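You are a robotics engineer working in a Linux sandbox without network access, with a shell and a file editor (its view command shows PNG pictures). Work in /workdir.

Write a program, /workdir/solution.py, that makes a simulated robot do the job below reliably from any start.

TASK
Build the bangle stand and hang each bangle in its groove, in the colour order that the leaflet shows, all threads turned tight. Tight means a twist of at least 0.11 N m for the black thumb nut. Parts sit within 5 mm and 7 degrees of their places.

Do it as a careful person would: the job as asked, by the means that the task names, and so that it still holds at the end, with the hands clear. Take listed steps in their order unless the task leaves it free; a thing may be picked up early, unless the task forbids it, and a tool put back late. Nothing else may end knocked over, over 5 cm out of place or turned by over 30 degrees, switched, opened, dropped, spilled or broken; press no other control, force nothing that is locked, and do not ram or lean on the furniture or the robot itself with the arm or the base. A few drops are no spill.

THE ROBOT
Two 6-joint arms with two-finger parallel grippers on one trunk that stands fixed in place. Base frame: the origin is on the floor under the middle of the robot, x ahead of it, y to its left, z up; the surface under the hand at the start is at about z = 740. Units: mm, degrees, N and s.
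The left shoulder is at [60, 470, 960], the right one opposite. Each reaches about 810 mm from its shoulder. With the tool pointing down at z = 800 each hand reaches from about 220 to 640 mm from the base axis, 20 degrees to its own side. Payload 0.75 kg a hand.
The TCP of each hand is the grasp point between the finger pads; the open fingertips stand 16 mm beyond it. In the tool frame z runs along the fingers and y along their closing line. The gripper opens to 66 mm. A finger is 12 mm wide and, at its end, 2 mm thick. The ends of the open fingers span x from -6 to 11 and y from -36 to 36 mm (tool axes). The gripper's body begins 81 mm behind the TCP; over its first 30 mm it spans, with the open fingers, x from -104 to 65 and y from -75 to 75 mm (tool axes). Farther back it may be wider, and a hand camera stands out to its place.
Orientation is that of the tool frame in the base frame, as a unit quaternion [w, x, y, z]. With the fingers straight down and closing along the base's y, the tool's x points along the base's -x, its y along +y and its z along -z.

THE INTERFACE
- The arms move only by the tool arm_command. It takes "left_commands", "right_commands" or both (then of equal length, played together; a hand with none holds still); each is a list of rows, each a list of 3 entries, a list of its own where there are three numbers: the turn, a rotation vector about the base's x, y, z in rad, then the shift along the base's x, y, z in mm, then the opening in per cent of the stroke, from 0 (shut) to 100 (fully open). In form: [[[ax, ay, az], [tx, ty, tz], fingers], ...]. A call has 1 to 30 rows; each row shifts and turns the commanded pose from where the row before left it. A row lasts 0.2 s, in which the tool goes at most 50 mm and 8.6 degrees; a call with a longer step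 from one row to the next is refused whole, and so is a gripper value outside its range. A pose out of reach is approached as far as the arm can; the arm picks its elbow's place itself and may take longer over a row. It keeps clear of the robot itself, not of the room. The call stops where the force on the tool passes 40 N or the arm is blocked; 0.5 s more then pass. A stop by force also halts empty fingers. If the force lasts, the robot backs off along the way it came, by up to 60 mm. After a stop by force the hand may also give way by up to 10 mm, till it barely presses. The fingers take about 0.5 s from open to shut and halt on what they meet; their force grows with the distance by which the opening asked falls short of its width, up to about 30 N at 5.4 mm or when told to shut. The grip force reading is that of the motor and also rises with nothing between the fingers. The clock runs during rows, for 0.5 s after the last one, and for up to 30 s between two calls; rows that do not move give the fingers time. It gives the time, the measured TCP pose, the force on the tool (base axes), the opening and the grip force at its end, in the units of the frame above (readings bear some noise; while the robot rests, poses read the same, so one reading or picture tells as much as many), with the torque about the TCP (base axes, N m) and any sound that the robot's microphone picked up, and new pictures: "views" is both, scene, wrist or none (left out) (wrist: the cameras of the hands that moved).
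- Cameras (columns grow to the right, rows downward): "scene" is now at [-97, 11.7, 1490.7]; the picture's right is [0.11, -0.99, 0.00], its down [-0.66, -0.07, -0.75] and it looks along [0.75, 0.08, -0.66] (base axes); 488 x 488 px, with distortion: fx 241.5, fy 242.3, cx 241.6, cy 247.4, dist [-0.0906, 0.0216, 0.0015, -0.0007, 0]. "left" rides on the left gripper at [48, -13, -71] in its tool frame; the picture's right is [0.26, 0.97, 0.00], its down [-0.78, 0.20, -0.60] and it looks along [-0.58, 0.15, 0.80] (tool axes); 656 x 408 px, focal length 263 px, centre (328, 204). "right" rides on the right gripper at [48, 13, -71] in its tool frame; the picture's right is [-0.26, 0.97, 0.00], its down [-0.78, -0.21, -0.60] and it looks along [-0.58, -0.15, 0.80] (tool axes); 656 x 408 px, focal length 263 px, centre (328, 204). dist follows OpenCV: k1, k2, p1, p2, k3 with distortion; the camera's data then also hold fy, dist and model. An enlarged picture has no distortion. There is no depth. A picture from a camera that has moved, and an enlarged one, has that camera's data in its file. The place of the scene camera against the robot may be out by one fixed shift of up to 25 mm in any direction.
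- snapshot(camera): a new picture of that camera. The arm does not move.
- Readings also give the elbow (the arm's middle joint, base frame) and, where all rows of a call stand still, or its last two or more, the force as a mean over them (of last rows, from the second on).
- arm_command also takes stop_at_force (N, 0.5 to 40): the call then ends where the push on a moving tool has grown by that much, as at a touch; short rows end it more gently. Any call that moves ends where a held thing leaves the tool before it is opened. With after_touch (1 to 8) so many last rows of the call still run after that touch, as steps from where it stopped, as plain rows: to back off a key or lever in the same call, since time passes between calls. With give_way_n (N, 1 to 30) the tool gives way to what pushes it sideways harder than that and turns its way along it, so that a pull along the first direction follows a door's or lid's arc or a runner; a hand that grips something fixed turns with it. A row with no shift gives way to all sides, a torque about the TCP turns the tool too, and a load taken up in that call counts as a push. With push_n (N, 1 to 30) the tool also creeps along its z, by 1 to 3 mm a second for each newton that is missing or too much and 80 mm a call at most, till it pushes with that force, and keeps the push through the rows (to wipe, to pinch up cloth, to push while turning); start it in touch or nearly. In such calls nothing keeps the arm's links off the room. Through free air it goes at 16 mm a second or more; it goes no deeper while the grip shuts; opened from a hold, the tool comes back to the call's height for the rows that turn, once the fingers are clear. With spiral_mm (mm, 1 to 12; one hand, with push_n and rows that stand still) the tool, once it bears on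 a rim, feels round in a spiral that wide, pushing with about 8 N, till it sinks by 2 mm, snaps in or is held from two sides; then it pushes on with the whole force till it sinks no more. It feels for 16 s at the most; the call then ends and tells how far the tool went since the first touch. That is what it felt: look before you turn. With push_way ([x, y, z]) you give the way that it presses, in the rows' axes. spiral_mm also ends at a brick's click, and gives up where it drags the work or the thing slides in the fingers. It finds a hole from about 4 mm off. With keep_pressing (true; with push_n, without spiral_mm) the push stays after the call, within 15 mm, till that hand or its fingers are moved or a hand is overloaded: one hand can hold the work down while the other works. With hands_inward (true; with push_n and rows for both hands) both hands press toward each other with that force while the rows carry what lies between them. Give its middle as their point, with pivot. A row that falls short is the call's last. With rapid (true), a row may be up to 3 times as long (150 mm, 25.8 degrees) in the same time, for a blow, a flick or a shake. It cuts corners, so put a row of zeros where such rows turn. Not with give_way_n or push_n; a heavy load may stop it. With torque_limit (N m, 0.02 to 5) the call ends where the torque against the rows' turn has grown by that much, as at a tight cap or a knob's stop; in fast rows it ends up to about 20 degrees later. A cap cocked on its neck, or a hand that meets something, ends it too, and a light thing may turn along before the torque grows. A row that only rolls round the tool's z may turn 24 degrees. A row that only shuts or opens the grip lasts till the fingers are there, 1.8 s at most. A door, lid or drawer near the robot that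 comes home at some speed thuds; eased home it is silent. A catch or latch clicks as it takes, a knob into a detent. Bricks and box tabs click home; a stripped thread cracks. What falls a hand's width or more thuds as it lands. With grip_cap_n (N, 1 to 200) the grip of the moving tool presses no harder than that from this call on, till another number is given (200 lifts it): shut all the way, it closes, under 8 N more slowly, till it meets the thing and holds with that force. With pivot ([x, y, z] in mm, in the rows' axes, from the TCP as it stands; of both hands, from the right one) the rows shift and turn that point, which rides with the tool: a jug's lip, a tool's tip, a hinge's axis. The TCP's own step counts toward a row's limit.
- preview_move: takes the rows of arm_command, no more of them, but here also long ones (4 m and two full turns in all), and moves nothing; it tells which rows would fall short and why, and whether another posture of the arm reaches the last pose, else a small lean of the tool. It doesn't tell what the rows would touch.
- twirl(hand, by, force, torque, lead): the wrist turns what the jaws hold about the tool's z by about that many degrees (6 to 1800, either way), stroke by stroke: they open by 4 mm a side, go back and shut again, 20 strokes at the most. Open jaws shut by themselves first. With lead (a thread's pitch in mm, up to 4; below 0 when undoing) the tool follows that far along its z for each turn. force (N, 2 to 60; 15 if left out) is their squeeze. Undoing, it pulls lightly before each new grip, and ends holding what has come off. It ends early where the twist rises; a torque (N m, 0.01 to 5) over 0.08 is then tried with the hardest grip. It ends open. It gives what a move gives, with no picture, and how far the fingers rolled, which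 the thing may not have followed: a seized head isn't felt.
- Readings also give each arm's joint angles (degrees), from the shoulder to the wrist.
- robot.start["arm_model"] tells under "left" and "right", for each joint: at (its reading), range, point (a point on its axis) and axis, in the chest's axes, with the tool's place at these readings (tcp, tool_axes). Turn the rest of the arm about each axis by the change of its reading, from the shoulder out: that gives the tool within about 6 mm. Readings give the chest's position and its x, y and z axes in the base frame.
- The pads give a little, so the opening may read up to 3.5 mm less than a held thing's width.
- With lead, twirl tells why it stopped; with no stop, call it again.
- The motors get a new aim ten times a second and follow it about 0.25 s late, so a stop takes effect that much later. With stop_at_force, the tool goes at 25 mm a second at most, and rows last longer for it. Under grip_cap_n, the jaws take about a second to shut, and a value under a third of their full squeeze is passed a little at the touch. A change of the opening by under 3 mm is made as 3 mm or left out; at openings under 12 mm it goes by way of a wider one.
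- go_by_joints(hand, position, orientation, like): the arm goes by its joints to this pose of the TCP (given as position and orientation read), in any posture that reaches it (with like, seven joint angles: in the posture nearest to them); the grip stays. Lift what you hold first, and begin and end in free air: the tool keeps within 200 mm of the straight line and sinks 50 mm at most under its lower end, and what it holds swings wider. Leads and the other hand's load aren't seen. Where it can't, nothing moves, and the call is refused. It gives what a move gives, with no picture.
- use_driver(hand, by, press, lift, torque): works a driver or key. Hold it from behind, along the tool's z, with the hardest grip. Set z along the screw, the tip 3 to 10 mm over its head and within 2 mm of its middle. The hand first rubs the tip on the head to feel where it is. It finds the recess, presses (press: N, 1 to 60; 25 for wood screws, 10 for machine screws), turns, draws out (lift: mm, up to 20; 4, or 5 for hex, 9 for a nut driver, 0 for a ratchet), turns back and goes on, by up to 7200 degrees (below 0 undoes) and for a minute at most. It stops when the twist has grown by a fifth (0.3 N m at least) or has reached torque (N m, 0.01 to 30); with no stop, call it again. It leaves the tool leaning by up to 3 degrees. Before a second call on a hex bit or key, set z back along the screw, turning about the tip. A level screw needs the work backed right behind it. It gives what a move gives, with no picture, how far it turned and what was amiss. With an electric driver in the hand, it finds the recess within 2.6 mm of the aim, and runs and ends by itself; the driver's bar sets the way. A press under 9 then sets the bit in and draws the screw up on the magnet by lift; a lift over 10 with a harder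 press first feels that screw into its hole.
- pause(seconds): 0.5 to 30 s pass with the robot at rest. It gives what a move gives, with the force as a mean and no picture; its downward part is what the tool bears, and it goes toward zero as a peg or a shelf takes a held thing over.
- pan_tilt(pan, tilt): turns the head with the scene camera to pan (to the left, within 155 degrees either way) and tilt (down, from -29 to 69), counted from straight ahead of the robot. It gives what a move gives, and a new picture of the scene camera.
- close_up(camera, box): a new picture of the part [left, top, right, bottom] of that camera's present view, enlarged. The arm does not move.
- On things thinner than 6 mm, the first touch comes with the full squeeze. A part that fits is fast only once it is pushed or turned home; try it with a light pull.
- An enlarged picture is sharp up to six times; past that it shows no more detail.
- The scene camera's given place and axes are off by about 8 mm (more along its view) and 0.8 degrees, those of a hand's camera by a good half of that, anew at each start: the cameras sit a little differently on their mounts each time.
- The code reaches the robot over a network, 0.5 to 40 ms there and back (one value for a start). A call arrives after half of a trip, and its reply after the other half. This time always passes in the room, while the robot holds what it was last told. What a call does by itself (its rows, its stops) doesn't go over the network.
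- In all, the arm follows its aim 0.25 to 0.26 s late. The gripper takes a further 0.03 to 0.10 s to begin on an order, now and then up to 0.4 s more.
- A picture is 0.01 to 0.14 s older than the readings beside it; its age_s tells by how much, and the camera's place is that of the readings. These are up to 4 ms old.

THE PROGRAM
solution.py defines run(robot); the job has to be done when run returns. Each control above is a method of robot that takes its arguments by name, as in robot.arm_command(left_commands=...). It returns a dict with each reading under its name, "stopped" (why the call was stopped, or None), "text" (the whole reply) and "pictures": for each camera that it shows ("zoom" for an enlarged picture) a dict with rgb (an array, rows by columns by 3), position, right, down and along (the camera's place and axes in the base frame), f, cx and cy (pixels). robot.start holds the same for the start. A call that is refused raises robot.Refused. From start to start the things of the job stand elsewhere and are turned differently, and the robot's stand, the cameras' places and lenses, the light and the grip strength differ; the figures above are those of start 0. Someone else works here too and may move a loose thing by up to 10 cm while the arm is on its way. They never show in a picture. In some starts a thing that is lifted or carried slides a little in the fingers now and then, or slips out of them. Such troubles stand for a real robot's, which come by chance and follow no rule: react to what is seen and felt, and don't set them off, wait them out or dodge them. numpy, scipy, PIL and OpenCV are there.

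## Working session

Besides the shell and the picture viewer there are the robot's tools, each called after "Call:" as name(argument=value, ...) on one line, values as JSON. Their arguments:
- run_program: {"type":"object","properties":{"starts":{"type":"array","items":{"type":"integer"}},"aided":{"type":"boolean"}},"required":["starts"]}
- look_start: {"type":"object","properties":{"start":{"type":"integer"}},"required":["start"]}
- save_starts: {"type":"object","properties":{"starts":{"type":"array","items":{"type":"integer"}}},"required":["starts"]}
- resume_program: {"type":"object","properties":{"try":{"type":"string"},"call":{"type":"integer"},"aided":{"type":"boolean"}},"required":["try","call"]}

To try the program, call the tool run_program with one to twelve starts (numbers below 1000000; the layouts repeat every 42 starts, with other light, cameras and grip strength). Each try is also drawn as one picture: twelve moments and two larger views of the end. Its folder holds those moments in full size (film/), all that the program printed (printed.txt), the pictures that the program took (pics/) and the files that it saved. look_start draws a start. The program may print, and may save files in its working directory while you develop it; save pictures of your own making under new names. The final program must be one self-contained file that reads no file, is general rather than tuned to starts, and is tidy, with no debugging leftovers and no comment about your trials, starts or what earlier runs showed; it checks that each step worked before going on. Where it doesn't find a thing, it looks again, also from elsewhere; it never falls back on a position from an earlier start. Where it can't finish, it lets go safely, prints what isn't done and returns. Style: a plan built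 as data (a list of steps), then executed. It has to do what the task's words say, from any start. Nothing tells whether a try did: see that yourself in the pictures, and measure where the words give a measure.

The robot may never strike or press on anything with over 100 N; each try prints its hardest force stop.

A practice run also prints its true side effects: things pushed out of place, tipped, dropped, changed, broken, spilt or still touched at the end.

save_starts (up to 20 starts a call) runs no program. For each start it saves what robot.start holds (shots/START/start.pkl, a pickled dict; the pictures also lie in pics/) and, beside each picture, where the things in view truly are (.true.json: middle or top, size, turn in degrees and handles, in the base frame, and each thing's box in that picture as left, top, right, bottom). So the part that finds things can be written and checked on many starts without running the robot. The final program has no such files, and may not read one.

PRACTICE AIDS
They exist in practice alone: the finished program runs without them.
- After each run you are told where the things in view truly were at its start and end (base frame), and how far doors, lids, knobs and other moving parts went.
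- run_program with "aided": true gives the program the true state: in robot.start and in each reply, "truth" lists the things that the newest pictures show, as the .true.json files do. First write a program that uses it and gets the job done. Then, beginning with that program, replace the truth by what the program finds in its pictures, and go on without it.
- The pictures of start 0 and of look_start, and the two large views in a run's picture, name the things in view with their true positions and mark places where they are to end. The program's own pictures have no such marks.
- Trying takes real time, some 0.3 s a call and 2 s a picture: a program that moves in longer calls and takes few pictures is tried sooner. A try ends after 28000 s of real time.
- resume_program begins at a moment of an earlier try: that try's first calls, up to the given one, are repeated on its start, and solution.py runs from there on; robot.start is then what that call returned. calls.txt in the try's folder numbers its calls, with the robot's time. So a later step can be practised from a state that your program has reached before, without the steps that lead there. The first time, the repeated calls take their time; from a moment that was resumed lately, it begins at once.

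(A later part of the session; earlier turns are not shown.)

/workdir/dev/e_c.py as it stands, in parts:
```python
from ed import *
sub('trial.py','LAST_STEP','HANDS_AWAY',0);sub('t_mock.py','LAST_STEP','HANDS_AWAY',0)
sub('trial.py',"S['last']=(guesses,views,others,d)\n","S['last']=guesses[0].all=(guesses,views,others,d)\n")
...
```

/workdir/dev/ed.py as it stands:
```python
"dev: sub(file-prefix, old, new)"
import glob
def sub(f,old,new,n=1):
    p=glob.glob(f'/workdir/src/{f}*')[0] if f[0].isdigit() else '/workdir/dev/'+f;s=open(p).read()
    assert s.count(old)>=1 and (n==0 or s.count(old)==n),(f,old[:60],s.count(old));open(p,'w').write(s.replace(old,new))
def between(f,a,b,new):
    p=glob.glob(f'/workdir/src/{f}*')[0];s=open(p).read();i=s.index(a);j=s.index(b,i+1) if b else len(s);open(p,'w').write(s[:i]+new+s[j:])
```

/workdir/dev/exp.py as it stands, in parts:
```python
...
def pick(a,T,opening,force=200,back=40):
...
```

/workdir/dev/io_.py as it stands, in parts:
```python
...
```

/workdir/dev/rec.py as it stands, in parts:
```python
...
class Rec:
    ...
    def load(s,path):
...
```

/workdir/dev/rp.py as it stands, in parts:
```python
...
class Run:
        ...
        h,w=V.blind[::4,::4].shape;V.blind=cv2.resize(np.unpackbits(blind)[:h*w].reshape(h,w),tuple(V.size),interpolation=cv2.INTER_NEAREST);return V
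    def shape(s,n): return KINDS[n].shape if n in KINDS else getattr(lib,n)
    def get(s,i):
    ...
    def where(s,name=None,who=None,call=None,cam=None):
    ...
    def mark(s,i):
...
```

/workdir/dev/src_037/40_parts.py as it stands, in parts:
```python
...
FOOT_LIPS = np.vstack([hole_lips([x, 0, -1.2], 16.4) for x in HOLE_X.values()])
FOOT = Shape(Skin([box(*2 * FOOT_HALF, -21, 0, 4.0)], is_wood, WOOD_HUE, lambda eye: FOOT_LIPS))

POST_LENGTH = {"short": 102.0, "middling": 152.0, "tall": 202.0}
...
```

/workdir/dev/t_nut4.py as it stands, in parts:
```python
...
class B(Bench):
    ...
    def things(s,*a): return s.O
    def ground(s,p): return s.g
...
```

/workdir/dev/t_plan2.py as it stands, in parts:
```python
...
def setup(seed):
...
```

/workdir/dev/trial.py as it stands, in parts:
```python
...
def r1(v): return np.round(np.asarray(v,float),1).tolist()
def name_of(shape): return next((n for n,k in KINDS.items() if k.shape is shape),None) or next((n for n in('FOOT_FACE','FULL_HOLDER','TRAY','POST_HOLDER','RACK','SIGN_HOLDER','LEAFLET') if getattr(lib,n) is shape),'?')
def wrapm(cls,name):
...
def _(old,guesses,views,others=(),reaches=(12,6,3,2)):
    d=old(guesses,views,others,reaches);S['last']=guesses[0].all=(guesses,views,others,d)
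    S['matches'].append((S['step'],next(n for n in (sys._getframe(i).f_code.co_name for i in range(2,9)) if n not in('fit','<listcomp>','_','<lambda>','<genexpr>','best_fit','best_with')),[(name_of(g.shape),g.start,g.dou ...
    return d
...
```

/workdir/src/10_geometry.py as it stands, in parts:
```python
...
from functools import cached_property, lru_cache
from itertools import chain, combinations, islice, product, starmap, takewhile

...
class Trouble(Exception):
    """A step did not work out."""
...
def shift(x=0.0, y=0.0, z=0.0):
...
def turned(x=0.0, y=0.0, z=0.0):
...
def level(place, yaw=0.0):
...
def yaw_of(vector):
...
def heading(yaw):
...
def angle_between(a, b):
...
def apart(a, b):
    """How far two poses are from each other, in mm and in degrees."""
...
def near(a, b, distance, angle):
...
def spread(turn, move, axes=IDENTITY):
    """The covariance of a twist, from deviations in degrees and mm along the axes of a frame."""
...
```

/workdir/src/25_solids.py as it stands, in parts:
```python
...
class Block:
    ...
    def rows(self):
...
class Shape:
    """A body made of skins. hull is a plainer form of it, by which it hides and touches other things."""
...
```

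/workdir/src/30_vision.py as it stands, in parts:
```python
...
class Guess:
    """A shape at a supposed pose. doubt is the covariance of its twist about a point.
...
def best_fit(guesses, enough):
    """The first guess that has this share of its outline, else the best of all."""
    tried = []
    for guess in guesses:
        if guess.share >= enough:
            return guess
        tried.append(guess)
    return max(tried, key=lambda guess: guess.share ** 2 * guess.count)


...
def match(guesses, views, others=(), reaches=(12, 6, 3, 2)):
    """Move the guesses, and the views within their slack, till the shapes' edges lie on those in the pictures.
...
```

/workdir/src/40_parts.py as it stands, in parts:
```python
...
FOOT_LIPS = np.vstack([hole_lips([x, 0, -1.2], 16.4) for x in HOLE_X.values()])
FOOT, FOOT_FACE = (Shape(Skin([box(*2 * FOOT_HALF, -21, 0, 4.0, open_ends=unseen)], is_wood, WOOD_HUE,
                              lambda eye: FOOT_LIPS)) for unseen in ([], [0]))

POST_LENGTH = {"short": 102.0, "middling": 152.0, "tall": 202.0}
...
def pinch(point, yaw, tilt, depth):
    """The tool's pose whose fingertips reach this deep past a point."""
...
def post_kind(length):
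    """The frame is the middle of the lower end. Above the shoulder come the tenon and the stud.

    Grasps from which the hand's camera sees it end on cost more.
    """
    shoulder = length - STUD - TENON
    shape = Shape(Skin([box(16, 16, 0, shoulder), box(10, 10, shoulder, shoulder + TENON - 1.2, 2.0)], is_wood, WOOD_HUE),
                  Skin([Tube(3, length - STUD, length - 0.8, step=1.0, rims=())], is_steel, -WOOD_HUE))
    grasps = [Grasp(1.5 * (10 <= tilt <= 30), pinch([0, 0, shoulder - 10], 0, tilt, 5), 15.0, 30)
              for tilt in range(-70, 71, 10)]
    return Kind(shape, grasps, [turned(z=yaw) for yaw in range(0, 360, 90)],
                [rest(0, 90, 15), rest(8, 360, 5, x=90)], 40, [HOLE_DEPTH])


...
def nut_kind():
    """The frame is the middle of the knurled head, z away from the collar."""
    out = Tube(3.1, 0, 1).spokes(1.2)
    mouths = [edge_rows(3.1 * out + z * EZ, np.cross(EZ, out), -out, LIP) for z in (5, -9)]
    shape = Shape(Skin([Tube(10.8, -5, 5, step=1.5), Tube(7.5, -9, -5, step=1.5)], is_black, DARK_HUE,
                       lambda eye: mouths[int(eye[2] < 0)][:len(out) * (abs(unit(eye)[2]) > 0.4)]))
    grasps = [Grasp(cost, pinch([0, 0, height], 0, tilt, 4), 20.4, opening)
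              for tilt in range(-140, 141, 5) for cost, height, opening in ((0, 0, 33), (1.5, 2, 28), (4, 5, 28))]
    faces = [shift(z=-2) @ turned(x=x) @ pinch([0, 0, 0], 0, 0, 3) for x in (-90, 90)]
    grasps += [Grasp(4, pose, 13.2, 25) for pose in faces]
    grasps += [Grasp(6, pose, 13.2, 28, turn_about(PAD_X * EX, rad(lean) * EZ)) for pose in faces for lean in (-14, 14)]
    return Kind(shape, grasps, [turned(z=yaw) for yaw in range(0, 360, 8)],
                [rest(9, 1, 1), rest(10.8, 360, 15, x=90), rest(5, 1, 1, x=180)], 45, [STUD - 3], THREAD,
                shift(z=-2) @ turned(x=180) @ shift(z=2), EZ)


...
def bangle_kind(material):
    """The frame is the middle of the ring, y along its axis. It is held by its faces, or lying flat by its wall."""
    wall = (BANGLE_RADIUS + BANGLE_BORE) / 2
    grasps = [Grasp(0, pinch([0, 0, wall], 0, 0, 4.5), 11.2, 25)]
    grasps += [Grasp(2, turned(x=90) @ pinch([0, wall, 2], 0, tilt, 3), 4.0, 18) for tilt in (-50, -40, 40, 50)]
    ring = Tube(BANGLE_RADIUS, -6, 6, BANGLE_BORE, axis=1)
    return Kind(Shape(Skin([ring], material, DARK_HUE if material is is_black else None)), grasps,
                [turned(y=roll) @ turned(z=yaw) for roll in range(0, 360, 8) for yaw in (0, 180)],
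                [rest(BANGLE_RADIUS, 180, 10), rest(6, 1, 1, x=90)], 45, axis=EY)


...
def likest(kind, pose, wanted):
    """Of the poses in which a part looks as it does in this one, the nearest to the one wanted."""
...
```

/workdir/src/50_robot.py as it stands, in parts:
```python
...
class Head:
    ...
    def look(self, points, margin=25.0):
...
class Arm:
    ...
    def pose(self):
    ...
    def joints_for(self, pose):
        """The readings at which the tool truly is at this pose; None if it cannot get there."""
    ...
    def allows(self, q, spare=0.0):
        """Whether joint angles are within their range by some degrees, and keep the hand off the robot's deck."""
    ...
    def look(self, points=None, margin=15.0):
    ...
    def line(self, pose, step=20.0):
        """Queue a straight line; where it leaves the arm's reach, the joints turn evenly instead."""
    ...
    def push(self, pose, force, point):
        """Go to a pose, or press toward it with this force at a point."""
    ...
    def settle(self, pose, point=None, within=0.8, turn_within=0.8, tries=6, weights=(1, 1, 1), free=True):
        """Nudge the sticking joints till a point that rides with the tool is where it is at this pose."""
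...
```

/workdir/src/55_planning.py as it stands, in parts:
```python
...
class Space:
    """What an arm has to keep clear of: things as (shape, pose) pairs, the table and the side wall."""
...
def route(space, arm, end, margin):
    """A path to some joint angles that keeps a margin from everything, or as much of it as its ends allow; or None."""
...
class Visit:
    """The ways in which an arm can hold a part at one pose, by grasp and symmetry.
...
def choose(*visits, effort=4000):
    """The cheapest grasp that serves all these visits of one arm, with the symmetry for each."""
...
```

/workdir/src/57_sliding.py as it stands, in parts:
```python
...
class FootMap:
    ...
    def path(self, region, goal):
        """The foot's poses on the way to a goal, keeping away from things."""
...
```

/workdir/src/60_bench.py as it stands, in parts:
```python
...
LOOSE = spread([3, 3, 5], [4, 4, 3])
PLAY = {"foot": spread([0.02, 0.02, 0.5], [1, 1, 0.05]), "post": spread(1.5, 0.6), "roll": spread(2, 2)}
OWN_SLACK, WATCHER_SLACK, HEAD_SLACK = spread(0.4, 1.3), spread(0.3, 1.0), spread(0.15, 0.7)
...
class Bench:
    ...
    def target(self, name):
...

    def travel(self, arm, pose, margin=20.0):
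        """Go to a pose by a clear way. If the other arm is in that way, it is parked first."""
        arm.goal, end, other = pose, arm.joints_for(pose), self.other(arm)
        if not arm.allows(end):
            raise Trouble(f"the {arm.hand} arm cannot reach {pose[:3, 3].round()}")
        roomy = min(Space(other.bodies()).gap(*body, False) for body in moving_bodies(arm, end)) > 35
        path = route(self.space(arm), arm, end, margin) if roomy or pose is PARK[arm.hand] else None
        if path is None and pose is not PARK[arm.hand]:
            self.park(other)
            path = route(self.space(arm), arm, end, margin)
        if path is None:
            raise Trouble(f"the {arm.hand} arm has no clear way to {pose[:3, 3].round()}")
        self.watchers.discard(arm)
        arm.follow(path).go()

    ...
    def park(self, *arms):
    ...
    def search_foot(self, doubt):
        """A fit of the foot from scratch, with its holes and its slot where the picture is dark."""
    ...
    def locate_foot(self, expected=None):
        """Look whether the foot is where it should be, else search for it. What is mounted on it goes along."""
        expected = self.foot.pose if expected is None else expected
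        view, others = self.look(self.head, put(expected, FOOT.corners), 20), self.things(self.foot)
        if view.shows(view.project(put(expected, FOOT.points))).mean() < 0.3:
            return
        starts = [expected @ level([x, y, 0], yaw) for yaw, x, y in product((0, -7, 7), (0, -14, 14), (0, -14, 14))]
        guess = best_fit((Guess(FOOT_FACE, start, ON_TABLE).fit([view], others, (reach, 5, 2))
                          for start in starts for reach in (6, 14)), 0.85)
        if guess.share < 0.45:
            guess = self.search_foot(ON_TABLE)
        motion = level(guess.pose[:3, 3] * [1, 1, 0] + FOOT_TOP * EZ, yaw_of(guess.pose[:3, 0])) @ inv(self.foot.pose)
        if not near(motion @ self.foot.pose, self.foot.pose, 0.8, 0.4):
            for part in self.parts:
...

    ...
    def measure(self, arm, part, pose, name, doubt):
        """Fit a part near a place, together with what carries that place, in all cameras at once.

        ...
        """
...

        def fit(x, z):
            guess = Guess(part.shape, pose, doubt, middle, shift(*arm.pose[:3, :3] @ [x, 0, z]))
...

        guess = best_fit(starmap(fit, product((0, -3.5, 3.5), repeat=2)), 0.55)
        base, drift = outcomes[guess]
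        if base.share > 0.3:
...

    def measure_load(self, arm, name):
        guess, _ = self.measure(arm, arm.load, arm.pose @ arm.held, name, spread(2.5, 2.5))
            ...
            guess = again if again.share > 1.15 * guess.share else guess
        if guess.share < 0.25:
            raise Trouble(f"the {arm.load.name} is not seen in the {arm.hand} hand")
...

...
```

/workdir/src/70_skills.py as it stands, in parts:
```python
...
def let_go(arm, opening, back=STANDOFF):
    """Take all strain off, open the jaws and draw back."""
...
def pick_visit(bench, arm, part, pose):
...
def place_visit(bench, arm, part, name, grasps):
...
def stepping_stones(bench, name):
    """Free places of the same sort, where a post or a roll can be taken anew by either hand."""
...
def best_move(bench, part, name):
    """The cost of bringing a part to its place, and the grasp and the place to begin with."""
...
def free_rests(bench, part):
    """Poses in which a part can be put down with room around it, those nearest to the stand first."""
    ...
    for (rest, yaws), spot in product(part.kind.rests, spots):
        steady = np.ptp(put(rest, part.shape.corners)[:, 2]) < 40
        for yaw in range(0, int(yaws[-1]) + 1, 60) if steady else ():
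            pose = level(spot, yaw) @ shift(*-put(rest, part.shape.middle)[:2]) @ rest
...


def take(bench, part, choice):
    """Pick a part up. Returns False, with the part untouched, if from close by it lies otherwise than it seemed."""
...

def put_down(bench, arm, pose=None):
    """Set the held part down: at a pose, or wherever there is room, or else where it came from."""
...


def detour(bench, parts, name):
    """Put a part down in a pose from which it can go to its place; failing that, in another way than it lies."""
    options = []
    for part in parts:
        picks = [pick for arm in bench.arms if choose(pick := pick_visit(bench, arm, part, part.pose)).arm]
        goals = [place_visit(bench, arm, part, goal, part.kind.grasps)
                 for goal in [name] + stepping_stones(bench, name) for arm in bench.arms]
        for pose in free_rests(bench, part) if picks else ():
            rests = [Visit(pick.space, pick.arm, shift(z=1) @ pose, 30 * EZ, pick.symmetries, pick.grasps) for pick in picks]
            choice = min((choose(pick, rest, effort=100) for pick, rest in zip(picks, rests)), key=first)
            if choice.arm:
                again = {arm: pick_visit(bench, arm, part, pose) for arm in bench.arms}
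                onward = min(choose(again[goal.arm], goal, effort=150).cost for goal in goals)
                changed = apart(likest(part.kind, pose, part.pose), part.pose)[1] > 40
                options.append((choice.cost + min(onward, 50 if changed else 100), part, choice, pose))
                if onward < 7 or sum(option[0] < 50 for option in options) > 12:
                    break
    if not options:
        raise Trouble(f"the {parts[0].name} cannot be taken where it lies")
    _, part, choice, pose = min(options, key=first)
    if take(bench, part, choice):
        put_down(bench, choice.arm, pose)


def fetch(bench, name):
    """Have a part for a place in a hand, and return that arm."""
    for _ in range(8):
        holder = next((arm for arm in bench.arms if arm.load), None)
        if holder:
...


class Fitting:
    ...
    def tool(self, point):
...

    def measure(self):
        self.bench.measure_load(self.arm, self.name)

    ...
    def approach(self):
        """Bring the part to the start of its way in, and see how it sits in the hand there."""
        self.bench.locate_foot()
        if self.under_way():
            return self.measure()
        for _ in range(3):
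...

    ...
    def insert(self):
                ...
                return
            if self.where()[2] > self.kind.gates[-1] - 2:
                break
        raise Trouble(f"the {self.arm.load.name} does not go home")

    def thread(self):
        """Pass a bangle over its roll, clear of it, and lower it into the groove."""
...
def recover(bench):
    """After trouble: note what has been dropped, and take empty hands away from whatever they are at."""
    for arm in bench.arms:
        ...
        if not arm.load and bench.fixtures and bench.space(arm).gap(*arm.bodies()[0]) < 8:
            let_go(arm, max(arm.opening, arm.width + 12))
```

```bash
cd /workdir/dev; cat > t_a.py <<'E'
from rp import *
import glob,os
for d in sorted(glob.glob('/workdir/runs/0[34]*')):
    n=os.path.basename(d)
    if not os.path.exists(d+'/mark_18.pkl') or int(n[:3]) not in(37,41): continue
    R=Run(n);b=R.mark(18);edge=b.edge[0,3]-b.arms[1].error[6];P=[];ends=[]
    for i,(nm,k,r) in enumerate(R.L):
        if nm!='arm_command' or k.get('rapid') or i<130: continue
        h='left' if 'left_commands' in k else 'right';rows=k[h+'_commands']
        if rows[0][2]!=0 or len(rows)<8 or r[h+'_width']<2: continue
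        p=np.array(r[h+'_position'])-np.sum([x[1] for x in rows],0)+np.cumsum([x[1] for x in rows],0);P+=list(p);ends.append(p[-1,0]-edge)
    P=np.array(P);x=P[:,0]-edge
    print(n,'edge',round(edge),'foot',b.foot.pose[:2,3].round(),round(yaw_of(b.foot.pose[:3,0])),'rows',len(P),'share <0,<40,<80:',[round(float((x<t).mean()),2) for t in(0,40,80)],'z',np.percentile(P[:,2],[25,50,75,95]).round(),'ends',np.sort(ends)[:5].round())
E
/tmp/py t_a.py; cat /workdir/src/57_sliding.py
```

```text
037_start200 edge 231 foot [361.  -2.] 75 rows 471 share <0,<40,<80: [0.08, 0.12, 0.22] z [ 913. 1006. 1070. 1106.] ends [-34. -32. -16. -14.  43.]
037_start201 edge 287 foot [388.  17.] 79 rows 488 share <0,<40,<80: [0.07, 0.14, 0.24] z [ 934.  995. 1058. 1113.] ends [-43. -31. -31.  22.  53.]
037_start202 edge 287 foot [389.  29.] 77 rows 534 share <0,<40,<80: [0.06, 0.14, 0.22] z [ 936.  994. 1053. 1102.] ends [-38. -36. -21. -19.  32.]
037_start207 edge 230 foot [365.  16.] 68 rows 310 share <0,<40,<80: [0.0, 0.0, 0.01] z [ 883.  968. 1007. 1066.] ends [ 81.  85.  86.  96. 105.]
041_start223 edge 241 foot [385.  -7.] 57 rows 492 share <0,<40,<80: [0.0, 0.07, 0.19] z [ 898.  964. 1040. 1093.] ends [ 3.  4. 43. 43. 46.]
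041_start231 edge 283 foot [443.  52.] 42 rows 570 share <0,<40,<80: [0.0, 0.06, 0.18] z [ 906.  964. 1015. 1091.] ends [23. 24. 42. 44. 59.]
041_start232 edge 341 foot [481.   7.] 50 rows 553 share <0,<40,<80: [0.06, 0.27, 0.41] z [ 901.  944. 1007. 1050.] ends [-3. -0. 32. 37. 40.]
041_start233 edge 237 foot [391.  11.] 69 rows 569 share <0,<40,<80: [0.01, 0.05, 0.18] z [ 904.  989. 1046. 1092.] ends [-3.  0. 24. 29. 43.]
041_start234 edge 296 foot [392. -87.] 76 rows 192 share <0,<40,<80: [0.01, 0.05, 0.23] z [ 932.  981. 1014. 1097.] ends [66. 66. 78. 82. 82.]
041_start251 edge 232 foot [395.  58.] 68 rows 466 share <0,<40,<80: [0.0, 0.05, 0.12] z [ 908.  965. 1021. 1086.] ends [13. 14. 41. 44. 94.]


class TopView:
    """Maps of the table: how high things stand around a spot, and how far the nearest one is."""

    STEP, CORNER, SIZE = 2.0, np.array([100.0, -700.0]), (450, 700)

    def __init__(self, things):
        heights = np.full(self.SIZE[::-1], TABLE, np.float32)
        for shape, pose in things:
            for solid in shape.hull:
                top = put(pose, solid.corners)[:, 2].max()
                heights[(mask_of([solid], pose, self.pixels, self.SIZE) > 0) & (heights < top)] = top
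        bare = heights == TABLE
        self.room = self.STEP * (ndimage.distance_transform_edt(bare) - ndimage.distance_transform_edt(~bare))
        self.heights = cv2.dilate(heights, cv2.getStructuringElement(cv2.MORPH_ELLIPSE, (25, 25)))

    def pixels(self, points):
        return (points[..., :2] - self.CORNER) / self.STEP

    def at(self, layer, points):
        index = np.clip(self.pixels(points) + 0.5, 0, np.subtract(self.SIZE, 1)).astype(int)
        return layer[index[..., 1], index[..., 0]]


@lru_cache(maxsize=None)
def ways_to_hold(name):
    """The ways to hold a part that the stand leaves room for, in the foot's frame.

    Each has the cost of its slant, the wrist's two places, and the outline of what comes as low as the robot's deck.
    """
    kind, stand, ways = KINDS[PLACES[name].part], shift(z=FOOT_TOP), {}
    built = [(KINDS[PLACES[other].part].shape, stand @ on_foot(other)) for other in takewhile(name.__ne__, PLACES)]
    space = Space([(FOOT, stand)] + built)
    for grasp, symmetry in product(kind.grasps, kind.symmetries):
        tools = stand @ on_foot(name) @ np.array([shift(*point) for point in way_in(name)]) @ symmetry @ grasp.pose
        slant, wrists = angle_between(tools[0, :3, 2], -EZ), (tools @ shift(z=-HAND))[:, :3, 3] - FOOT_TOP * EZ
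        key = *(wrists[0] / 25).round(), tools[0, 2, 0] > 0
        if grasp.cost == 0 and slant < 62 and key not in ways:
            if min(space.gap(body, tool) - least for tool in tools
                   for body, least in ((PALM["left"], 8), (fingers(grasp.opening), 2))) > 0:
                hand = put(tools[1] @ shift(z=-STANDOFF / 2), HAND_POINTS["right"])
                low = np.vstack([on_foot(name)[:3, 3], hand[hand[:, 2] < DECK[1] + 35]])
                outline = cv2.convexHull(np.float32(low[:, :2]), returnPoints=False).ravel()
                ways[key] = (slant / 35) ** 2, wrists, low[outline]
    return list(ways.values())


class FootMap:
    """The poses that the foot can be slid to, on a grid of x, y and yaw through its present pose."""

    GRID, HERE, STEP = (35, 41, 65), (26, 20, 32), np.array([10, 10, 7.5])
    STROKE_COST, STROKES = 2.0, 3

    def __init__(self, bench):
        self.bench, self.top, pose = bench, TopView(bench.things(bench.foot)), bench.foot.pose
        self.origin = np.r_[pose[:2, 3], yaw_of(pose[:3, 0])] - self.HERE * self.STEP
        self.cells = np.indices(self.GRID).reshape(3, -1).T
        self.cells = self.cells[self.top.at(self.top.room, self.spots([0, 0, 0]))[:, 0] > FOOT_HALF[1] - 15]
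        corners = FOOT.corners[4:]
        rim = np.vstack([np.linspace(a, b, 16, endpoint=False) for a, b in zip(corners, np.roll(corners, 1, 0))])
        room = self.top.at(self.top.room, self.spots(rim)).min(1)
        inset = put(inv(bench.edge), self.spots(corners))[..., 0].min(1)
        steps = np.abs(self.cells - self.HERE).max(1)
        free = ((room >= np.minimum(11, room[steps.argmin()] + 2 * steps - 3))
                & (inset >= min(-12, inset[steps.argmin()] - 1)))
        self.cells, self.room, self.inset = self.cells[free], room[free], inset[free]

    def spots(self, points, chosen=slice(None)):
        """Where points of the foot are, at each of its poses."""
        x, y, yaw = (self.origin + self.cells[chosen] * self.STEP).T[..., None]
        u, v, w = np.reshape(points, (-1, 3)).T
        cos, sin = np.cos(rad(yaw)), np.sin(rad(yaw))
        return np.stack([x + cos * u - sin * v, y + sin * u + cos * v, FOOT_TOP + w + 0 * x], -1)

    def spread_out(self, values, rest):
        out = np.full(self.GRID, rest)
        out[tuple(self.cells.T)] = values
        return out

    def awkwardness(self):
        """For each pose, how hard it is to build the stand there."""
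        cost = (np.maximum(22 - self.room, 0) / 8) ** 2 + (np.maximum(8 - self.inset, 0) / 12) ** 2
        cost += 0.02 * norm(self.cells - self.HERE, axis=1)
        tall = TopView([(shape, pose) for shape, pose in self.bench.fixtures if shape in (RACK, LEAFLET)])
        for name, place in PLACES.items():
            if place.part == "nut":
                wrist = self.spots(on_foot(name)[:3, 3] + (HAND + 25) * EZ)[:, 0]
                reach = np.min([norm(wrist - arm.shoulder, axis=1) for arm in self.bench.arms], axis=0)
                cost += (np.maximum(reach - 560, 0) / 25) ** 2
                continue
            arm = self.bench.arm_near(next(part for part in self.bench.parts if part.name == place.part).seen)
            deck = arm.deck_edge()
            ways = [slant + reach_cost(arm, self.spots(wrists)).max(1)
                    + (np.maximum(deck + 30 - self.spots(low)[..., 0].min(1), 0) / 5) ** 2
                    for slant, wrists, low in ways_to_hold(name)]
            cost += 0.4 * np.min(ways, axis=0).clip(None, 25)
            point = put(on_foot(name), way_in(name)[1])
            if "bangle" in name and point[2] < 80:
                cost += 0.5 * (np.maximum(60 - tall.at(tall.room, self.spots(point))[:, 0], 0) / 15) ** 2
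        return self.spread_out(cost, np.inf)

    def regions(self, arm, grasp):
        """The connected sets of poses in which an arm can hold the foot with a grasp, and those with room to spare."""
        wrist, point, ahead = np.moveaxis(self.spots(put(grasp.pose, [-HAND * EZ, [0, 0, 0], -EX])), 1, 0)
        outward, reach = unit((wrist - arm.shoulder) * [1, 1, 0]), norm(wrist - arm.shoulder, axis=1)
        facing = (unit((ahead - point) * [1, 1, 0]) * outward).sum(1)
        good = (reach < LONGEST_REACH - 14) & (facing > -0.82) & (((wrist - point) * outward).sum(1) < 0.3 * HAND)
        palm = put(grasp.pose, PALM[arm.hand].points)
        palm = self.spots(palm[np.unique((palm / 36).round(), axis=0, return_index=True)[1]], good)
        good[good] = (palm[..., 2] > self.top.at(self.top.heights, palm) + 8).all(1)
        labels, _ = ndimage.label(self.spread_out(good, False), np.ones((3, 3, 3)))
        return labels, self.spread_out(good & (reach < LONGEST_REACH - 26) & (facing > -0.72) & (self.room > 13), False)

    def strokes(self, gain):
        """The first strokes of the plans that gain at least this much over leaving the foot be, best first."""
        value = self.awkwardness()
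        present = value[self.HERE] - gain
        options = [(arm, grasp, *self.regions(arm, grasp)) for arm in self.bench.arms for grasp in self.bench.foot.kind.grasps]
        for _ in range(self.STROKES - 1):
            later = value.copy()
            for _, grasp, labels, roomy in options:
                least = np.full(labels.max() + 1, np.inf)
                np.minimum.at(least, labels[roomy], later[roomy])
                value[roomy] = np.minimum(value[roomy], least[labels[roomy]] + self.STROKE_COST + grasp.cost)
        distance = norm(np.moveaxis(np.indices(self.GRID), 0, -1) - self.HERE, axis=-1)
        plans = []
        for arm, grasp, labels, roomy in options:
            region = (labels == labels[self.HERE]) & (labels > 0)
            costs = np.where(region & (distance > 1.5), value + 0.01 * distance + 0.3 * ~roomy, np.inf)
            goal = np.unravel_index(costs.argmin(), self.GRID)
            plans.append((costs[goal] + self.STROKE_COST + grasp.cost, arm, grasp, region, goal))
        return [plan[1:] for plan in sorted(plans, key=first) if plan[0] < present]

    def path(self, region, goal):
        """The foot's poses on the way to a goal, keeping away from things."""
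        toll = np.where(region, self.spread_out(1 + (np.maximum(30 - self.room, 0) / 8) ** 2, np.inf), np.inf)
        value = np.full(self.GRID, np.inf)
        value[goal] = 0
        for _ in range(sum(self.GRID)):
            value, before = np.minimum(value, ndimage.minimum_filter(value, 3) + toll), value
            if value[self.HERE] < np.inf and (value == before)[value <= value[self.HERE]].all():
                break
        cells = [np.array(self.HERE)]
        while 0 < value[tuple(cells[-1])] < np.inf:
            around = np.clip(cells[-1] + np.indices((3, 3, 3)).reshape(3, -1).T - 1, 0, np.subtract(self.GRID, 1))
            cells.append(around[(value[tuple(around.T)] + 0.1 * norm(around - goal, axis=1)).argmin()])
        return [level([x, y, FOOT_TOP], yaw) for x, y, yaw in self.origin + np.array(cells[1:]) * self.STEP]
```

```bash
cd /workdir/runs; ls 041_start231 | grep -v "^o[0-9]\|mark_"; for s in 223 231 232 233 234 251; do echo "# $s"; awk '/^== .* tight/{p=1;printf "%s: ", $5; next} /^== /{if(p)print "";p=0} p&&/stroke [0-9]/{printf "%s%s ", $4, ($5=="True"?"T":"")} p&&/measure/{match($0,/at \[[^]]*\]/); split(substr($0,RSTART+4,RLENGTH-5),a,", "); printf "[%s] ", a[3]} p&&/^Trying/{printf "!! "}' 041_start$s/log.txt | sed 's/1\.0 /. /g'; done
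```

```text
calls.txt
film
film.png
log.pkl
log.txt
matches.pkl
pics
printed.txt
solution.py
survey.jpg
# 223
top: [4.1] . . . [1.7] . . . [-0.9] . 0.31T . 0.06T [-1.9] 
middle: [4.2] . . . [1.8] . . . [-0.9] . 0.31T . 0.06T [-1.8] 
low: !! !! !! !! !! 
# 231
top: [4.0] . . . . . . . [1.8] . . . . . . . [-1.1] . . . . 0.29T . 0.29T [-2.0] 
middle: [4.2] . . . [1.8] . . . [-0.9] . 0.31T . 0.0T [-1.8] 
low: [4.0] . . . [1.2] . . . [-1.5] . 0.31T . 0.06T [-2.3] 
# 232
top: [4.1] . . . . . . . . . [1.9] . . . . . . . . . [-0.6] . . . . . . 0.4T . 0.0T [-2.0] 
middle: [4.0] . . . . . . . . . [2.0] . . . . . . . . . [-0.3] . . . . . . 0.4T . 0.0T [-1.9] 
low: [3.9] . . . [0.4] . . . [-1.9] . 0.31T . 0.0T [-3.1] 
# 233
top: [4.1] . . . [1.7] . . . [-0.9] . 0.31T . 0.0T [-1.9] 
middle: [4.2] . . . [1.7] . . . [-0.8] . 0.25T . 0.0T [-1.8] 
low: [3.7] . . . [0.8] . . . [-2.0] . 0.31T . 0.0T [-2.7] 
# 234
top: [4.1] . . . . . . . [1.8] . . . . . . . [-1.0] . . . . 0.29T . 0.0T [-1.9] 
middle: [3.8] . . . [1.2] . . . [-1.1] . 0.31T . 0.06T [-2.1] 
low: !! !! !! !! !! 
# 251
top: [4.1] . . . [1.7] . . . [-0.9] . 0.31T . 0.06T [-1.9] 
middle: [4.1] . . . [1.7] . . . [-0.8] . 0.25T . 0.06T [-1.8] 
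low: [3.9] . . . [1.7] . . . [-0.8] . 0.38T . 0.0T [-2.0] 
```

```bash
cd /workdir/dev; grep -n "FOOT_FACE" ../src/* *.py | grep -v "^t_" | cut -c1-140; cat > e1.py <<'E'
from ed import *
sub('40','''FOOT, FOOT_FACE = (Shape(Skin([box(*2 * FOOT_HALF, -21, 0, 4.0, open_ends=unseen)], is_wood, WOOD_HUE,
                              lambda eye: FOOT_LIPS)) for unseen in ([], [0]))
''','''FOOT = Shape(Skin([box(*2 * FOOT_HALF, -21, 0, 4.0)], is_wood, WOOD_HUE, lambda eye: FOOT_LIPS))
''')
sub('40','''    faces = [shift(z=-2) @ turned(x=x) @ pinch([0, 0, 0], 0, 0, 3) for x in (-90, 90)]
    grasps += [Grasp(4, pose, 13.2, 25) for pose in faces]
''','''    faces = [shift(z=-2) @ turned(x=x) @ pinch([0, 0, 0], 0, 0, 3) for x in (-90, 90)]
    grasps += [Grasp(4 + back / 2, pose @ shift(z=-back), 13.2, 25) for pose in faces for back in (0, 5)]
''')
sub('30','''    """The first guess that has this share of its outline, else the best of all."""
''','''    """The first guess that has this share of its outline, else the best of all; the first one wins a near tie."""
''')
sub('30','''guess.share ** 2 * guess.count)''','''guess.share ** 2 * guess.count * (1.1 if guess is tried[0] else 1))''')
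between('60','''        starts = [expected @ level([x, y, 0], yaw)''','''        if not near(motion @ self.foot.pose''','''        nudges = [expected @ level([x, y, 0], yaw) @ inv(expected)
                  for yaw, x, y in product((0, -7, 7), (0, -14, 14), (0, -14, 14))]
        guess = best_fit((Guess(FOOT, expected, ON_TABLE, nudge=nudge).fit([view], others, (reach, 5, 2))
                          for nudge in nudges for reach in (6, 14)), 0.88)
        if guess.share < 0.7:
            with suppress(Trouble):
                guess = best_fit([guess, self.search_foot(ON_TABLE)], 1)
        if guess.share < 0.55:
            raise Trouble("the foot is not in sight")
        yaw = yaw_of(guess.pose[:3, 0])
        yaw += 180 * (heading(yaw) @ expected[:3, 0] < -0.7)     # its two ends look much alike
        motion = level(np.r_[guess.pose[:2, 3], FOOT_TOP], yaw) @ inv(self.foot.pose)
''')
between('60','''        def fit(x, z):''','''        base, drift = outcomes''','''        def fit(nudge):
            guess = Guess(part.shape, pose, doubt, middle, shift(*nudge))
            base = Guess(support.shape, support.pose, PLAY[support.name.split()[-1]])
            reaches = (8, 8, 4, 2) if nudge.any() else (16, 16, 8, 4, 2)
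            outcomes[guess] = base, match([guess, base], views, self.things(part, support), reaches)[0]
            return guess

        sunk = [-depth * EZ for depth in np.arange(0, 1.5 * np.sqrt(doubt[5, 5]), 10)]
        aside = [arm.pose[:3, :3] @ [x, 0, z] for x, z in product((0, -3.5, 3.5), repeat=2) if x or z]
        guess = best_fit(chain([best_fit(map(fit, sunk), 0.85)], map(fit, aside)), 0.55)
''')
between('60','''    def measure_load''','''        if guess.share < 0.25''','''    def measure_load(self, arm, name, doubt):
        guess, _ = self.measure(arm, arm.load, arm.pose @ arm.held, name, doubt)
        if guess.share < 0.4:
            view = self.look(arm, put(guess.start, guess.shape.corners), 25)
            wide = Guess(guess.shape, guess.start, spread(10, 6), arm.pose[:3, 3]).fit([view], (), (30, 20, 10, 5, 3))
            again, _ = self.measure(arm, arm.load, wide.pose, name, doubt)
            guess = again if again.share > 1.15 * guess.share else guess
''')
sub('60','''PLAY = {''','''HELD, CARRIED = spread(2.5, 2.5), spread(2.5, [2.5, 2.5, 8])     # on its way, a part may sink in the fingers
PLAY = {''')
sub('60','''    def travel(self''','''    def has_way(self, arm, pose):
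        end = arm.joints_for(pose)
        return arm.allows(end) and route(Space(self.things()), arm, end, 20.0) is not None

    def travel(self''')
sub('70','''    def measure(self):
        self.bench.measure_load(self.arm, self.name)''','''    def measure(self, doubt=HELD):
        self.bench.measure_load(self.arm, self.name, doubt)''')
sub('70','''            self.bench.locate_foot()
            self.measure()
''','''            self.bench.locate_foot()
            self.measure(CARRIED)
''')
sub('70','''            if self.where()[2] > self.kind.gates[-1] - 2:
                break
        raise Trouble(f"the {self.arm.load.name} does not go home")
''','''            if self.where()[2] > self.kind.gates[-1] - 2:
                break
        if self.where()[2] > self.kind.gates[-1] - 5:     # deeper in, it is let go to settle by its weight
            raise Trouble(f"the {self.arm.load.name} does not go home")
''')
between('70','def put_down','def detour','''def put_down(bench, arm, *poses):
    """Set the held part down: at a given pose, or wherever there is room, or else where it came from."""
    part, grasp = arm.load, arm.grasp._replace(pose=inv(arm.held))
    for pose in chain(poses, free_rests(bench, part), [part.pose]):
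        choice = choose(Visit(Space(bench.things()), arm, shift(z=1) @ pose, 30 * EZ, part.kind.symmetries, [grasp]),
                        effort=60)
        if choice.arm and bench.has_way(arm, shift(z=30) @ (tool := pose @ choice.symmetries[0] @ grasp.pose)):
            bench.travel(arm, shift(z=30) @ tool)
            arm.line(shift(z=6) @ tool, 8).go().settle(shift(z=6) @ tool, within=2, turn_within=2, tries=2)
            arm.push(tool, -2 * EZ, tool[:3, 3])
            part.pose = pose
            return let_go(arm, grasp.opening)
    raise Trouble(f"there is no room to put the {part.name} down")


''')
between('70','''    if not options:
        raise Trouble(f"the {parts[0].name} cannot''','def fetch','''    for _, part, choice, pose in sorted(options, key=first):
        if bench.has_way(choice.arm, shift(z=30) @ pose @ choice.symmetries[1] @ choice.grasp.pose):
            return take(bench, part, choice) and put_down(bench, choice.arm, pose)
    raise Trouble(f"the {parts[0].name} cannot be taken where it lies")


''')
sub('70','''            let_go(arm, max(arm.opening, arm.width + 12))
''','''            let_go(arm, max(arm.opening, arm.width + 12))
    if bench.fixtures:
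        try:
            bench.locate_foot()
        except Trouble:
            bench.park(*bench.arms)
            bench.locate_foot()
''')
sub('70','''    """After trouble: note what has been dropped, and take empty hands away from whatever they are at."""''','''    """After trouble: note what has been dropped, take empty hands away from what they are at, and find the foot."""''')
sub('10',', starmap','')
sub('trial.py',"('FOOT_FACE','FULL_HOLDER'","('FULL_HOLDER'")
sub('trial.py',"not in('fit','<listcomp>'","not in('fit','<listcomp>'")
sub('rp.py',"return KINDS[n].shape if n in KINDS","return FOOT if n=='FOOT_FACE' else KINDS[n].shape if n in KINDS")
E
/tmp/py e1.py; grep -n starmap ../src/*; cat > t_a.py <<'E'
from rp import *
for run in('041_start223','041_start234'):
    R=Run(run);b=R.mark(16);parts=[p for p in b.parts if p.name=='nut' and not p.place]
    lib.take=lambda b,p,c:print('take',c.arm.hand,c.grasp.cost,round(c.cost,1),c.grasp.width) or True
    lib.put_down=lambda b,a,p:print('down',p.round(1)[:3])
    print(best_move(b,parts[0],'low nut')[0]);detour(b,parts,'low nut')
E
time /tmp/py t_a.py
```

```text
../src/40_parts.py:85:FOOT, FOOT_FACE = (Shape(Skin([box(*2 * FOOT_HALF, -21, 0, 4.0, open_ends=unseen)], is_wood, WOOD_HUE,
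../src/60_bench.py:167:        guess = best_fit((Guess(FOOT_FACE, start, ON_TABLE).fit([view], others, (reach, 5, 2))
trial.py:11:def name_of(shape): return next((n for n,k in KINDS.items() if k.shape is shape),None) or next((n for n in('FOOT_FACE','FULL_HOL
inf
take right 6.5 25.6 13.2
down [[   0.5   -0.     0.9  478. ]
 [   0.9    0.    -0.5 -135.5]
 [   0.     1.     0.   750.8]]
infTraceback (most recent call last):
  File "/workdir/dev/t_a.py", line 6, in <module>
    print(best_move(b,parts[0],'low nut')[0]);detour(b,parts,'low nut')
                                              ~~~~~~^^^^^^^^^^^^^^^^^^^
  File "/workdir/src/70_skills.py", line 281, in detour
    raise Trouble(f"the {parts[0].name} cannot be taken where it lies")
lib.Trouble: the nut cannot be taken where it lies

real	0m9.911s
user	0m9.700s
sys	0m0.132s
```

```bash
cd /workdir/dev; cat > e1.py <<'E'
from ed import *
between('70','def detour','def fetch','''def detour(bench, parts, name):
    """Put a part down in a pose from which it can go to its place; failing that, in another way than it lies."""
    best, tried = (np.inf,), 0
    for part in parts:
        picks = [pick for arm in bench.arms if choose(pick := pick_visit(bench, arm, part, part.pose)).arm]
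        goals = [place_visit(bench, arm, part, goal, part.kind.grasps)
                 for goal in [name] + stepping_stones(bench, name) for arm in bench.arms]
        for pose in free_rests(bench, part) if picks else ():
            rests = [Visit(pick.space, pick.arm, shift(z=1) @ pose, 30 * EZ, pick.symmetries, pick.grasps) for pick in picks]
            choice = min((choose(pick, rest, effort=100) for pick, rest in zip(picks, rests)), key=first)
            if choice.cost < best[0]:
                again = {arm: pick_visit(bench, arm, part, pose) for arm in bench.arms}
                onward = min(choose(again[goal.arm], goal, effort=150).cost for goal in goals)
                changed = apart(likest(part.kind, pose, part.pose), part.pose)[1] > 40
                cost = choice.cost + min(onward, 50 if changed else 100)
                if cost < best[0] and bench.has_way(choice.arm, shift(z=30) @ pose @ choice.symmetries[1] @ choice.grasp.pose):
                    best = cost, part, choice, pose
            tried += best[0] < 50 and bool(choice.arm)
            if best[0] < 9 or tried > 15:
                break
    if best[0] == np.inf:
        raise Trouble(f"the {parts[0].name} cannot be taken where it lies")
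    _, part, choice, pose = best
    if take(bench, part, choice):
        put_down(bench, choice.arm, pose)


''')
E
/tmp/py e1.py; cat >> t_a.py <<'E'
    for a in b.arms:
        c=choose(pick_visit(b,a,parts[0],parts[0].pose))
        if c.arm: print(a.hand,c.cost,c.grasp.cost,angle_between((parts[0].pose@c.symmetries[0]@c.grasp.pose)[:3,2],-EZ))
E
time /tmp/py t_a.py
```

```text
inf
take right 6.5 9.5 13.2
down [[   1.     0.     0.   276.2]
 [   0.     0.    -1.  -136.5]
 [   0.     1.     0.   750.8]]
right 19.30937926027189 6.5 24.004576552103554
inf
take right 0 4.2 20.4
down [[  -0.5   -0.     0.9  541. ]
 [   0.9   -0.     0.5 -194.5]
 [   0.     1.     0.   750.8]]
right 0.9052843577169198 0 24.014275597261214
real	0m22.089s
user	0m21.833s
sys	0m0.138s
```

```bash
cd /workdir/dev; /tmp/py -c "
from ed import *
sub('70','range(45, 330, 40)','range(70, 330, 40)')"; cat > t_drop.py <<'E'
"planning only: can a dropped part be brought to its place"
from t_plan2 import *
import lib
fam=sys.argv[1];rng=np.random.default_rng(1)
for seed in map(int,sys.argv[2:]):
    m,b,n=setup(seed);res=[]
    for name,pl in PLACES.items():
        part=next(p for p in b.parts if p.name==pl.part and not p.place)
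        if name.endswith(fam):
            home=part.pose
            for rep in range(1 if fam=='bangle' else 3):
                for _ in range(200):
                    s=rng.uniform();spot=home[:3,3]*s+(1-s)*b.target(name)[:3,3]+rng.normal(0,50,3);spot[2]=b.ground(spot)
                    rest=part.kind.rests[0 if fam in('roll','nut') else 1][0];pose=level(spot,rng.uniform(0,360))@shift(*-put(rest,part.shape.middle)[:2])@rest
                    C=put(pose,part.shape.corners)
                    if C[:,0].min()>b.edge[0,3] and all(b.ground(c)==spot[2] for c in C) and Space([t for t in b.things(part) if t[0] not in(TRAY,FOOT)]).gap(part.shape,pose,False)>.5: break
                part.pose=pose;hist=[]
                for k in range(3):
                    c,_,ch,goal=best_move(b,part,name)
                    if ch.arm: hist.append(f'{c:.0f}'+('s' if goal!=name else ''));break
                    lib.take=lambda *a:True
                    lib.put_down=lambda b,a,p:setattr(part,'pose',p)
                    try: detour(b,[part],name);hist.append('d')
                    except Trouble: hist.append('X%s'%(spot.round().astype(int).tolist(),));break
                res.append(name.split()[0][:3]+':'+''.join(hist))
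        part.pose,part.place=b.target(name),name
    print(seed,b.foot.pose[:2,3].round(),round(yaw_of(b.foot.pose[:3,0])),' '.join(res),flush=True)
E
(timeout 500 /tmp/py t_drop.py bangle 0 5 13 22 > /tmp/o0 2>&1 &) ; timeout 500 /tmp/py t_drop.py post 0 5 13 22 > /tmp/o1 2>&1; sleep 20; cat /tmp/o0 /tmp/o1
```

```text
0 [377.  52.] 56 sho:d10s sho:d8 sho:11s mid:9 mid:7 mid:6 tal:8 tal:X[445, 228, 740] tal:6
5 [398.  31.] 84 sho:X[369, -30, 764] sho:8 sho:X[413, 10, 764] mid:6 mid:X[648, 218, 740] mid:8 tal:X[496, 76, 740] tal:X[598, 310, 740] tal:6
13 [398.  41.] 56 sho:X[633, 236, 740] sho:9 sho:X[438, 74, 764] mid:6 mid:6 mid:X[553, 128, 740] tal:X[600, 342, 740] tal:X[526, 175, 740] tal:X[630, 238, 740]
22 [524.  24.] 60 sho:8 sho:9 sho:X[698, 143, 740] mid:11 mid:X[673, 166, 740] mid:X[550, 155, 740] tal:X[636, 155, 740] tal:X[659, 60, 740] tal:X[693, 157, 740]
```

```bash
cd /workdir/dev; cat /tmp/o0; pkill -f t_drop; cat > t_a.py <<'E'
from t_plan2 import *
import time
m,b,n=setup(0);print(b.foot.pose[:2,3],yaw_of(b.foot.pose[:3,0]))
for name,pl in PLACES.items():
    part=next(p for p in b.parts if p.name==pl.part and not p.place)
    if 'bangle' in name:
        out=[]
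        for a in b.arms:
            t=time.process_time();c=choose(place_visit(b,a,part,name,part.kind.grasps[1:]))
            out.append((a.hand,round(float(c.cost),1),round(time.process_time()-t,1)))
        part.pose=level([480,-120,740])@part.kind.rests[1][0];t=time.process_time();c=best_move(b,part,name)[0]
        print(name,out,round(c,1),round(time.process_time()-t,1),flush=True)
    part.pose,part.place=b.target(name),name
E
timeout 400 /tmp/py t_a.py
```

```text
[377.  52.] 55.5
orange bangle [('left', inf, 0.1), ('right', inf, 0.1)] inf 0.1
yellow bangle [('left', inf, 0.0), ('right', inf, 0.1)] inf 0.1
blue bangle [('left', inf, 0.1), ('right', inf, 0.1)] inf 0.1
purple bangle [('left', inf, 0.1), ('right', inf, 0.1)] inf 0.1
white bangle [('left', inf, 0.1), ('right', inf, 0.0)] inf 0.1
black bangle [('left', inf, 0.1), ('right', inf, 0.0)] inf 0.1
red bangle [('left', inf, 0.1), ('right', inf, 0.1)] inf 0.1
green bangle [('left', inf, 0.0), ('right', inf, 0.1)] inf 0.0
teal bangle [('left', inf, 0.1), ('right', inf, 0.0)] inf 0.1
pink bangle [('left', inf, 0.1), ('right', inf, 0.1)] inf 0.1
```

```bash
cd /workdir/dev; cat > e1.py <<'E'
from ed import *
sub('40','''It is held by its faces, or lying flat by its wall."""''','''It is held by its faces; lying flat, across or by its wall."""''')
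sub('40','''    grasps += [Grasp(2, turned(x=90) @ pinch([0, wall, 2], 0, tilt, 3), 4.0, 18) for tilt in (-50, -40, 40, 50)]
''','''    grasps += [Grasp(cost, turned(x=90) @ pinch([0, y, 2], 0, tilt, 3), width, opening)
               for cost, y, width, opening in ((2, 0, 58.7, 66), (4, wall, 4.0, 18)) for tilt in (-42, -34, 0, 34, 42)]
''')
sub('40','''              for tilt in range(-70, 71, 10)]
''','''              for tilt in range(-70, 71, 10)]
    grasps += [Grasp(4, pinch([0, 0, height], 0, side * tilt, 2), 15.0, 26)
               for height in (shoulder - 10, shoulder / 2) for side in (-1, 1) for tilt in range(50, 131, 10)]
''')
sub('70','''        steady = np.ptp(put(rest, part.shape.corners)[:, 2]) < 40
''','''        size = np.ptp(put(rest, part.shape.corners), axis=0)
        steady = size[2] < 5.5 * size[:2].min()
''')
sub('70',"range(0, int(yaws[-1]) + 1, 60)","range(0, int(yaws[-1]) + 1, 45)")
E
/tmp/py e1.py; sed -i 's/round(float(c.cost),1),round(time.process_time()-t,1)/round(float(c.cost),1),c.arm and c.grasp.width/' t_a.py; timeout 400 /tmp/py t_a.py; (timeout 400 /tmp/py t_drop.py bangle 0 5 13 22 > /tmp/o0 2>&1 &) ; timeout 400 /tmp/py t_drop.py post 0 5 13 22 > /tmp/o1 2>&1; sleep 5; cat /tmp/o0 /tmp/o1
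```

```text
[377.  52.] 55.5
orange bangle [('left', inf, None), ('right', inf, None)] inf 0.2
yellow bangle [('left', inf, None), ('right', 1.5, 58.7)] inf 0.1
blue bangle [('left', 0.3, 58.7), ('right', inf, None)] inf 0.1
purple bangle [('left', inf, None), ('right', inf, None)] inf 0.1
white bangle [('left', 0.3, 58.7), ('right', inf, None)] inf 0.1
black bangle [('left', inf, None), ('right', inf, None)] inf 0.1
red bangle [('left', inf, None), ('right', inf, None)] inf 0.2
green bangle [('left', inf, None), ('right', 0.5, 58.7)] inf 0.2
teal bangle [('left', 0.3, 58.7), ('right', inf, None)] inf 0.1
pink bangle [('left', inf, None), ('right', 2.3, 58.7)] inf 0.1
0 [377.  52.] 56 ora:X[350, 2, 764] yel:X[338, 3, 764] blu:d0 pur:d0 whi:X[411, 33, 764] bla:d0 red:d0 gre:6 tea:X[335, 48, 764] pin:X[480, 3, 740]
0 [377.  52.] 56 sho:d8 sho:d8 sho:11s mid:9 mid:7 mid:6 tal:8 tal:10 tal:6
5 [398.  31.] 84 sho:13 sho:8 sho:d8 mid:6 mid:X[648, 218, 740] mid:8 tal:X[496, 76, 740] tal:9 tal:6
13 [398.  41.] 56 sho:X[633, 236, 740] sho:8 sho:d9 mid:6 mid:6 mid:d6 tal:X[600, 342, 740] tal:10 tal:X[630, 238, 740]
22 [524.  24.] 60 sho:8 sho:9 sho:X[698, 143, 740] mid:10 mid:X[673, 166, 740] mid:X[550, 155, 740] tal:9 tal:X[659, 60, 740] tal:X[693, 157, 740]
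```

```bash
cd /workdir/dev; pkill -f t_drop; cat /tmp/o0; (TR=1 timeout 560 /tmp/py t_mock.py 0 > /tmp/o0 2>&1 &) ; TR=1 timeout 560 /tmp/py t_mock.py 13 > /tmp/o1 2>&1; sleep 5; cat /tmp/o0 /tmp/o1 | cut -c1-200
```

```text
0 [377.  52.] 56 ora:X[350, 2, 764] yel:X[338, 3, 764] blu:d0 pur:d0 whi:X[411, 33, 764] bla:d0 red:d0 gre:6 tea:X[335, 48, 764] pin:X[480, 3, 740]
5 [398.  31.] 84 ora:d0 yel:X[557, -5, 740] blu:X[353, 60, 764] pur:X[423, 5, 764] whi:X[345, -1, 764] bla:d1 red:X[279, -26, 740] gre:d0 tea:X[280, -1, 740] pin:X[438, -7, 764]
Trying to put the low roll in its place: the left arm was stopped: the held thing left the tool
Trying to put the middle roll in its place: the long roll is nowhere to be seen
Trying to put the middle roll in its place: the long roll is nowhere to be seen
Trying to put the middle roll in its place: the long roll is nowhere to be seen
Trying to put the middle roll in its place: the long roll is nowhere to be seen
Trying to put the middle roll in its place: the long roll is nowhere to be seen
Trying to put the middle roll in its place: the long roll is nowhere to be seen
13 BAD put middle roll 15 ['middle roll', 'top roll'] foot [398.  32.] 55 edge 230 t 412 cpu 87 calls 499 pics 296
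     [put short post] short post slid
     [put low roll] long roll slipped
```

```bash
cd /workdir/dev; sleep 100; cat /tmp/o0 | cut -c1-200; grep -n "slipped" -B8 -A10 mock.py | cut -c1-220 | head -50
```

```text
Trying to put the middle nut in its place: the nut is no longer where it was
0 OK foot [389.  49.] 56 edge 230 t 809 cpu 79 calls 866 pics 454
     [put sign] sign slid
     [put middle roll] long roll slid
     [turn the top nut tight] nut off centre by -4
     [put middle nut] nut moved
     [turn the middle nut tight] nut off centre by -4
     [put orange bangle] orange bangle slid
     [put yellow bangle] yellow bangle slid
     [put blue bangle] blue bangle slid
     [put black bangle] black bangle slid
     [put red bangle] red bangle slid
     [put teal bangle] teal bangle slid
     [put pink bangle] pink bangle slid
222-                    b.pose=shift(z=-(new-b.turns)*6/6.2)@b.pose;b.turns=new
223-                    l=put(inv(b.pose)@T,[PAD_X,0,16])
224-                    if l[2]>3 or l[2]<-8 or norm(l[:2])>7: s.note('nut grip off %s'%l.round())
225-                    if torque_limit and h.mz>.2: h.cmd=links(n,h.q)[-1];stopped='torque';break
226-                elif b is not s.foot and norm(r[1])>20 and not h.inside:
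227-                    u=s.rng.random()
228-                    if u<s.trouble*.03: h.rel=turn_about(np.array([0,0,10.]),rad(s.rng.normal()*5)*EY)@shift(s.rng.normal(),0,abs(s.rng.normal()))@h.rel;s.note(b.name+' slid')
229-                    elif u<s.trouble*.036 and b.name!='sign':
230:                        s.note(b.name+' slipped');s.drop(b,b.pose[:3,3],40,[1]);h.load=None;h.width=0.;h.cmd=links(n,h.q)[-1];stopped='the held thing left the tool';break
231-            elif norm(r[1])>30 and s.rng.random()<s.trouble*.05 and not s.moved:
232-                c=[b for b in s.bodies if b.name.split()[-1] in('roll','nut') and not b.on and 110<norm(b.pose[:3,3]-h.tool()[:3,3])<170]
233-                if c and 'put' in s.step: s.note(c[0].name+' moved');s.drop(c[0],c[0].pose[:3,3],70,[0]);s.moved=True
234-            want=r[2]*.66
235-            if want>h.width+.5:
236-                if h.load: s.release(h)
237-                h.width=want
238-            elif want<h.width and not h.load:
239-                if want==0: s.close(h);s.t+=.4
240-                else: h.width=want
```

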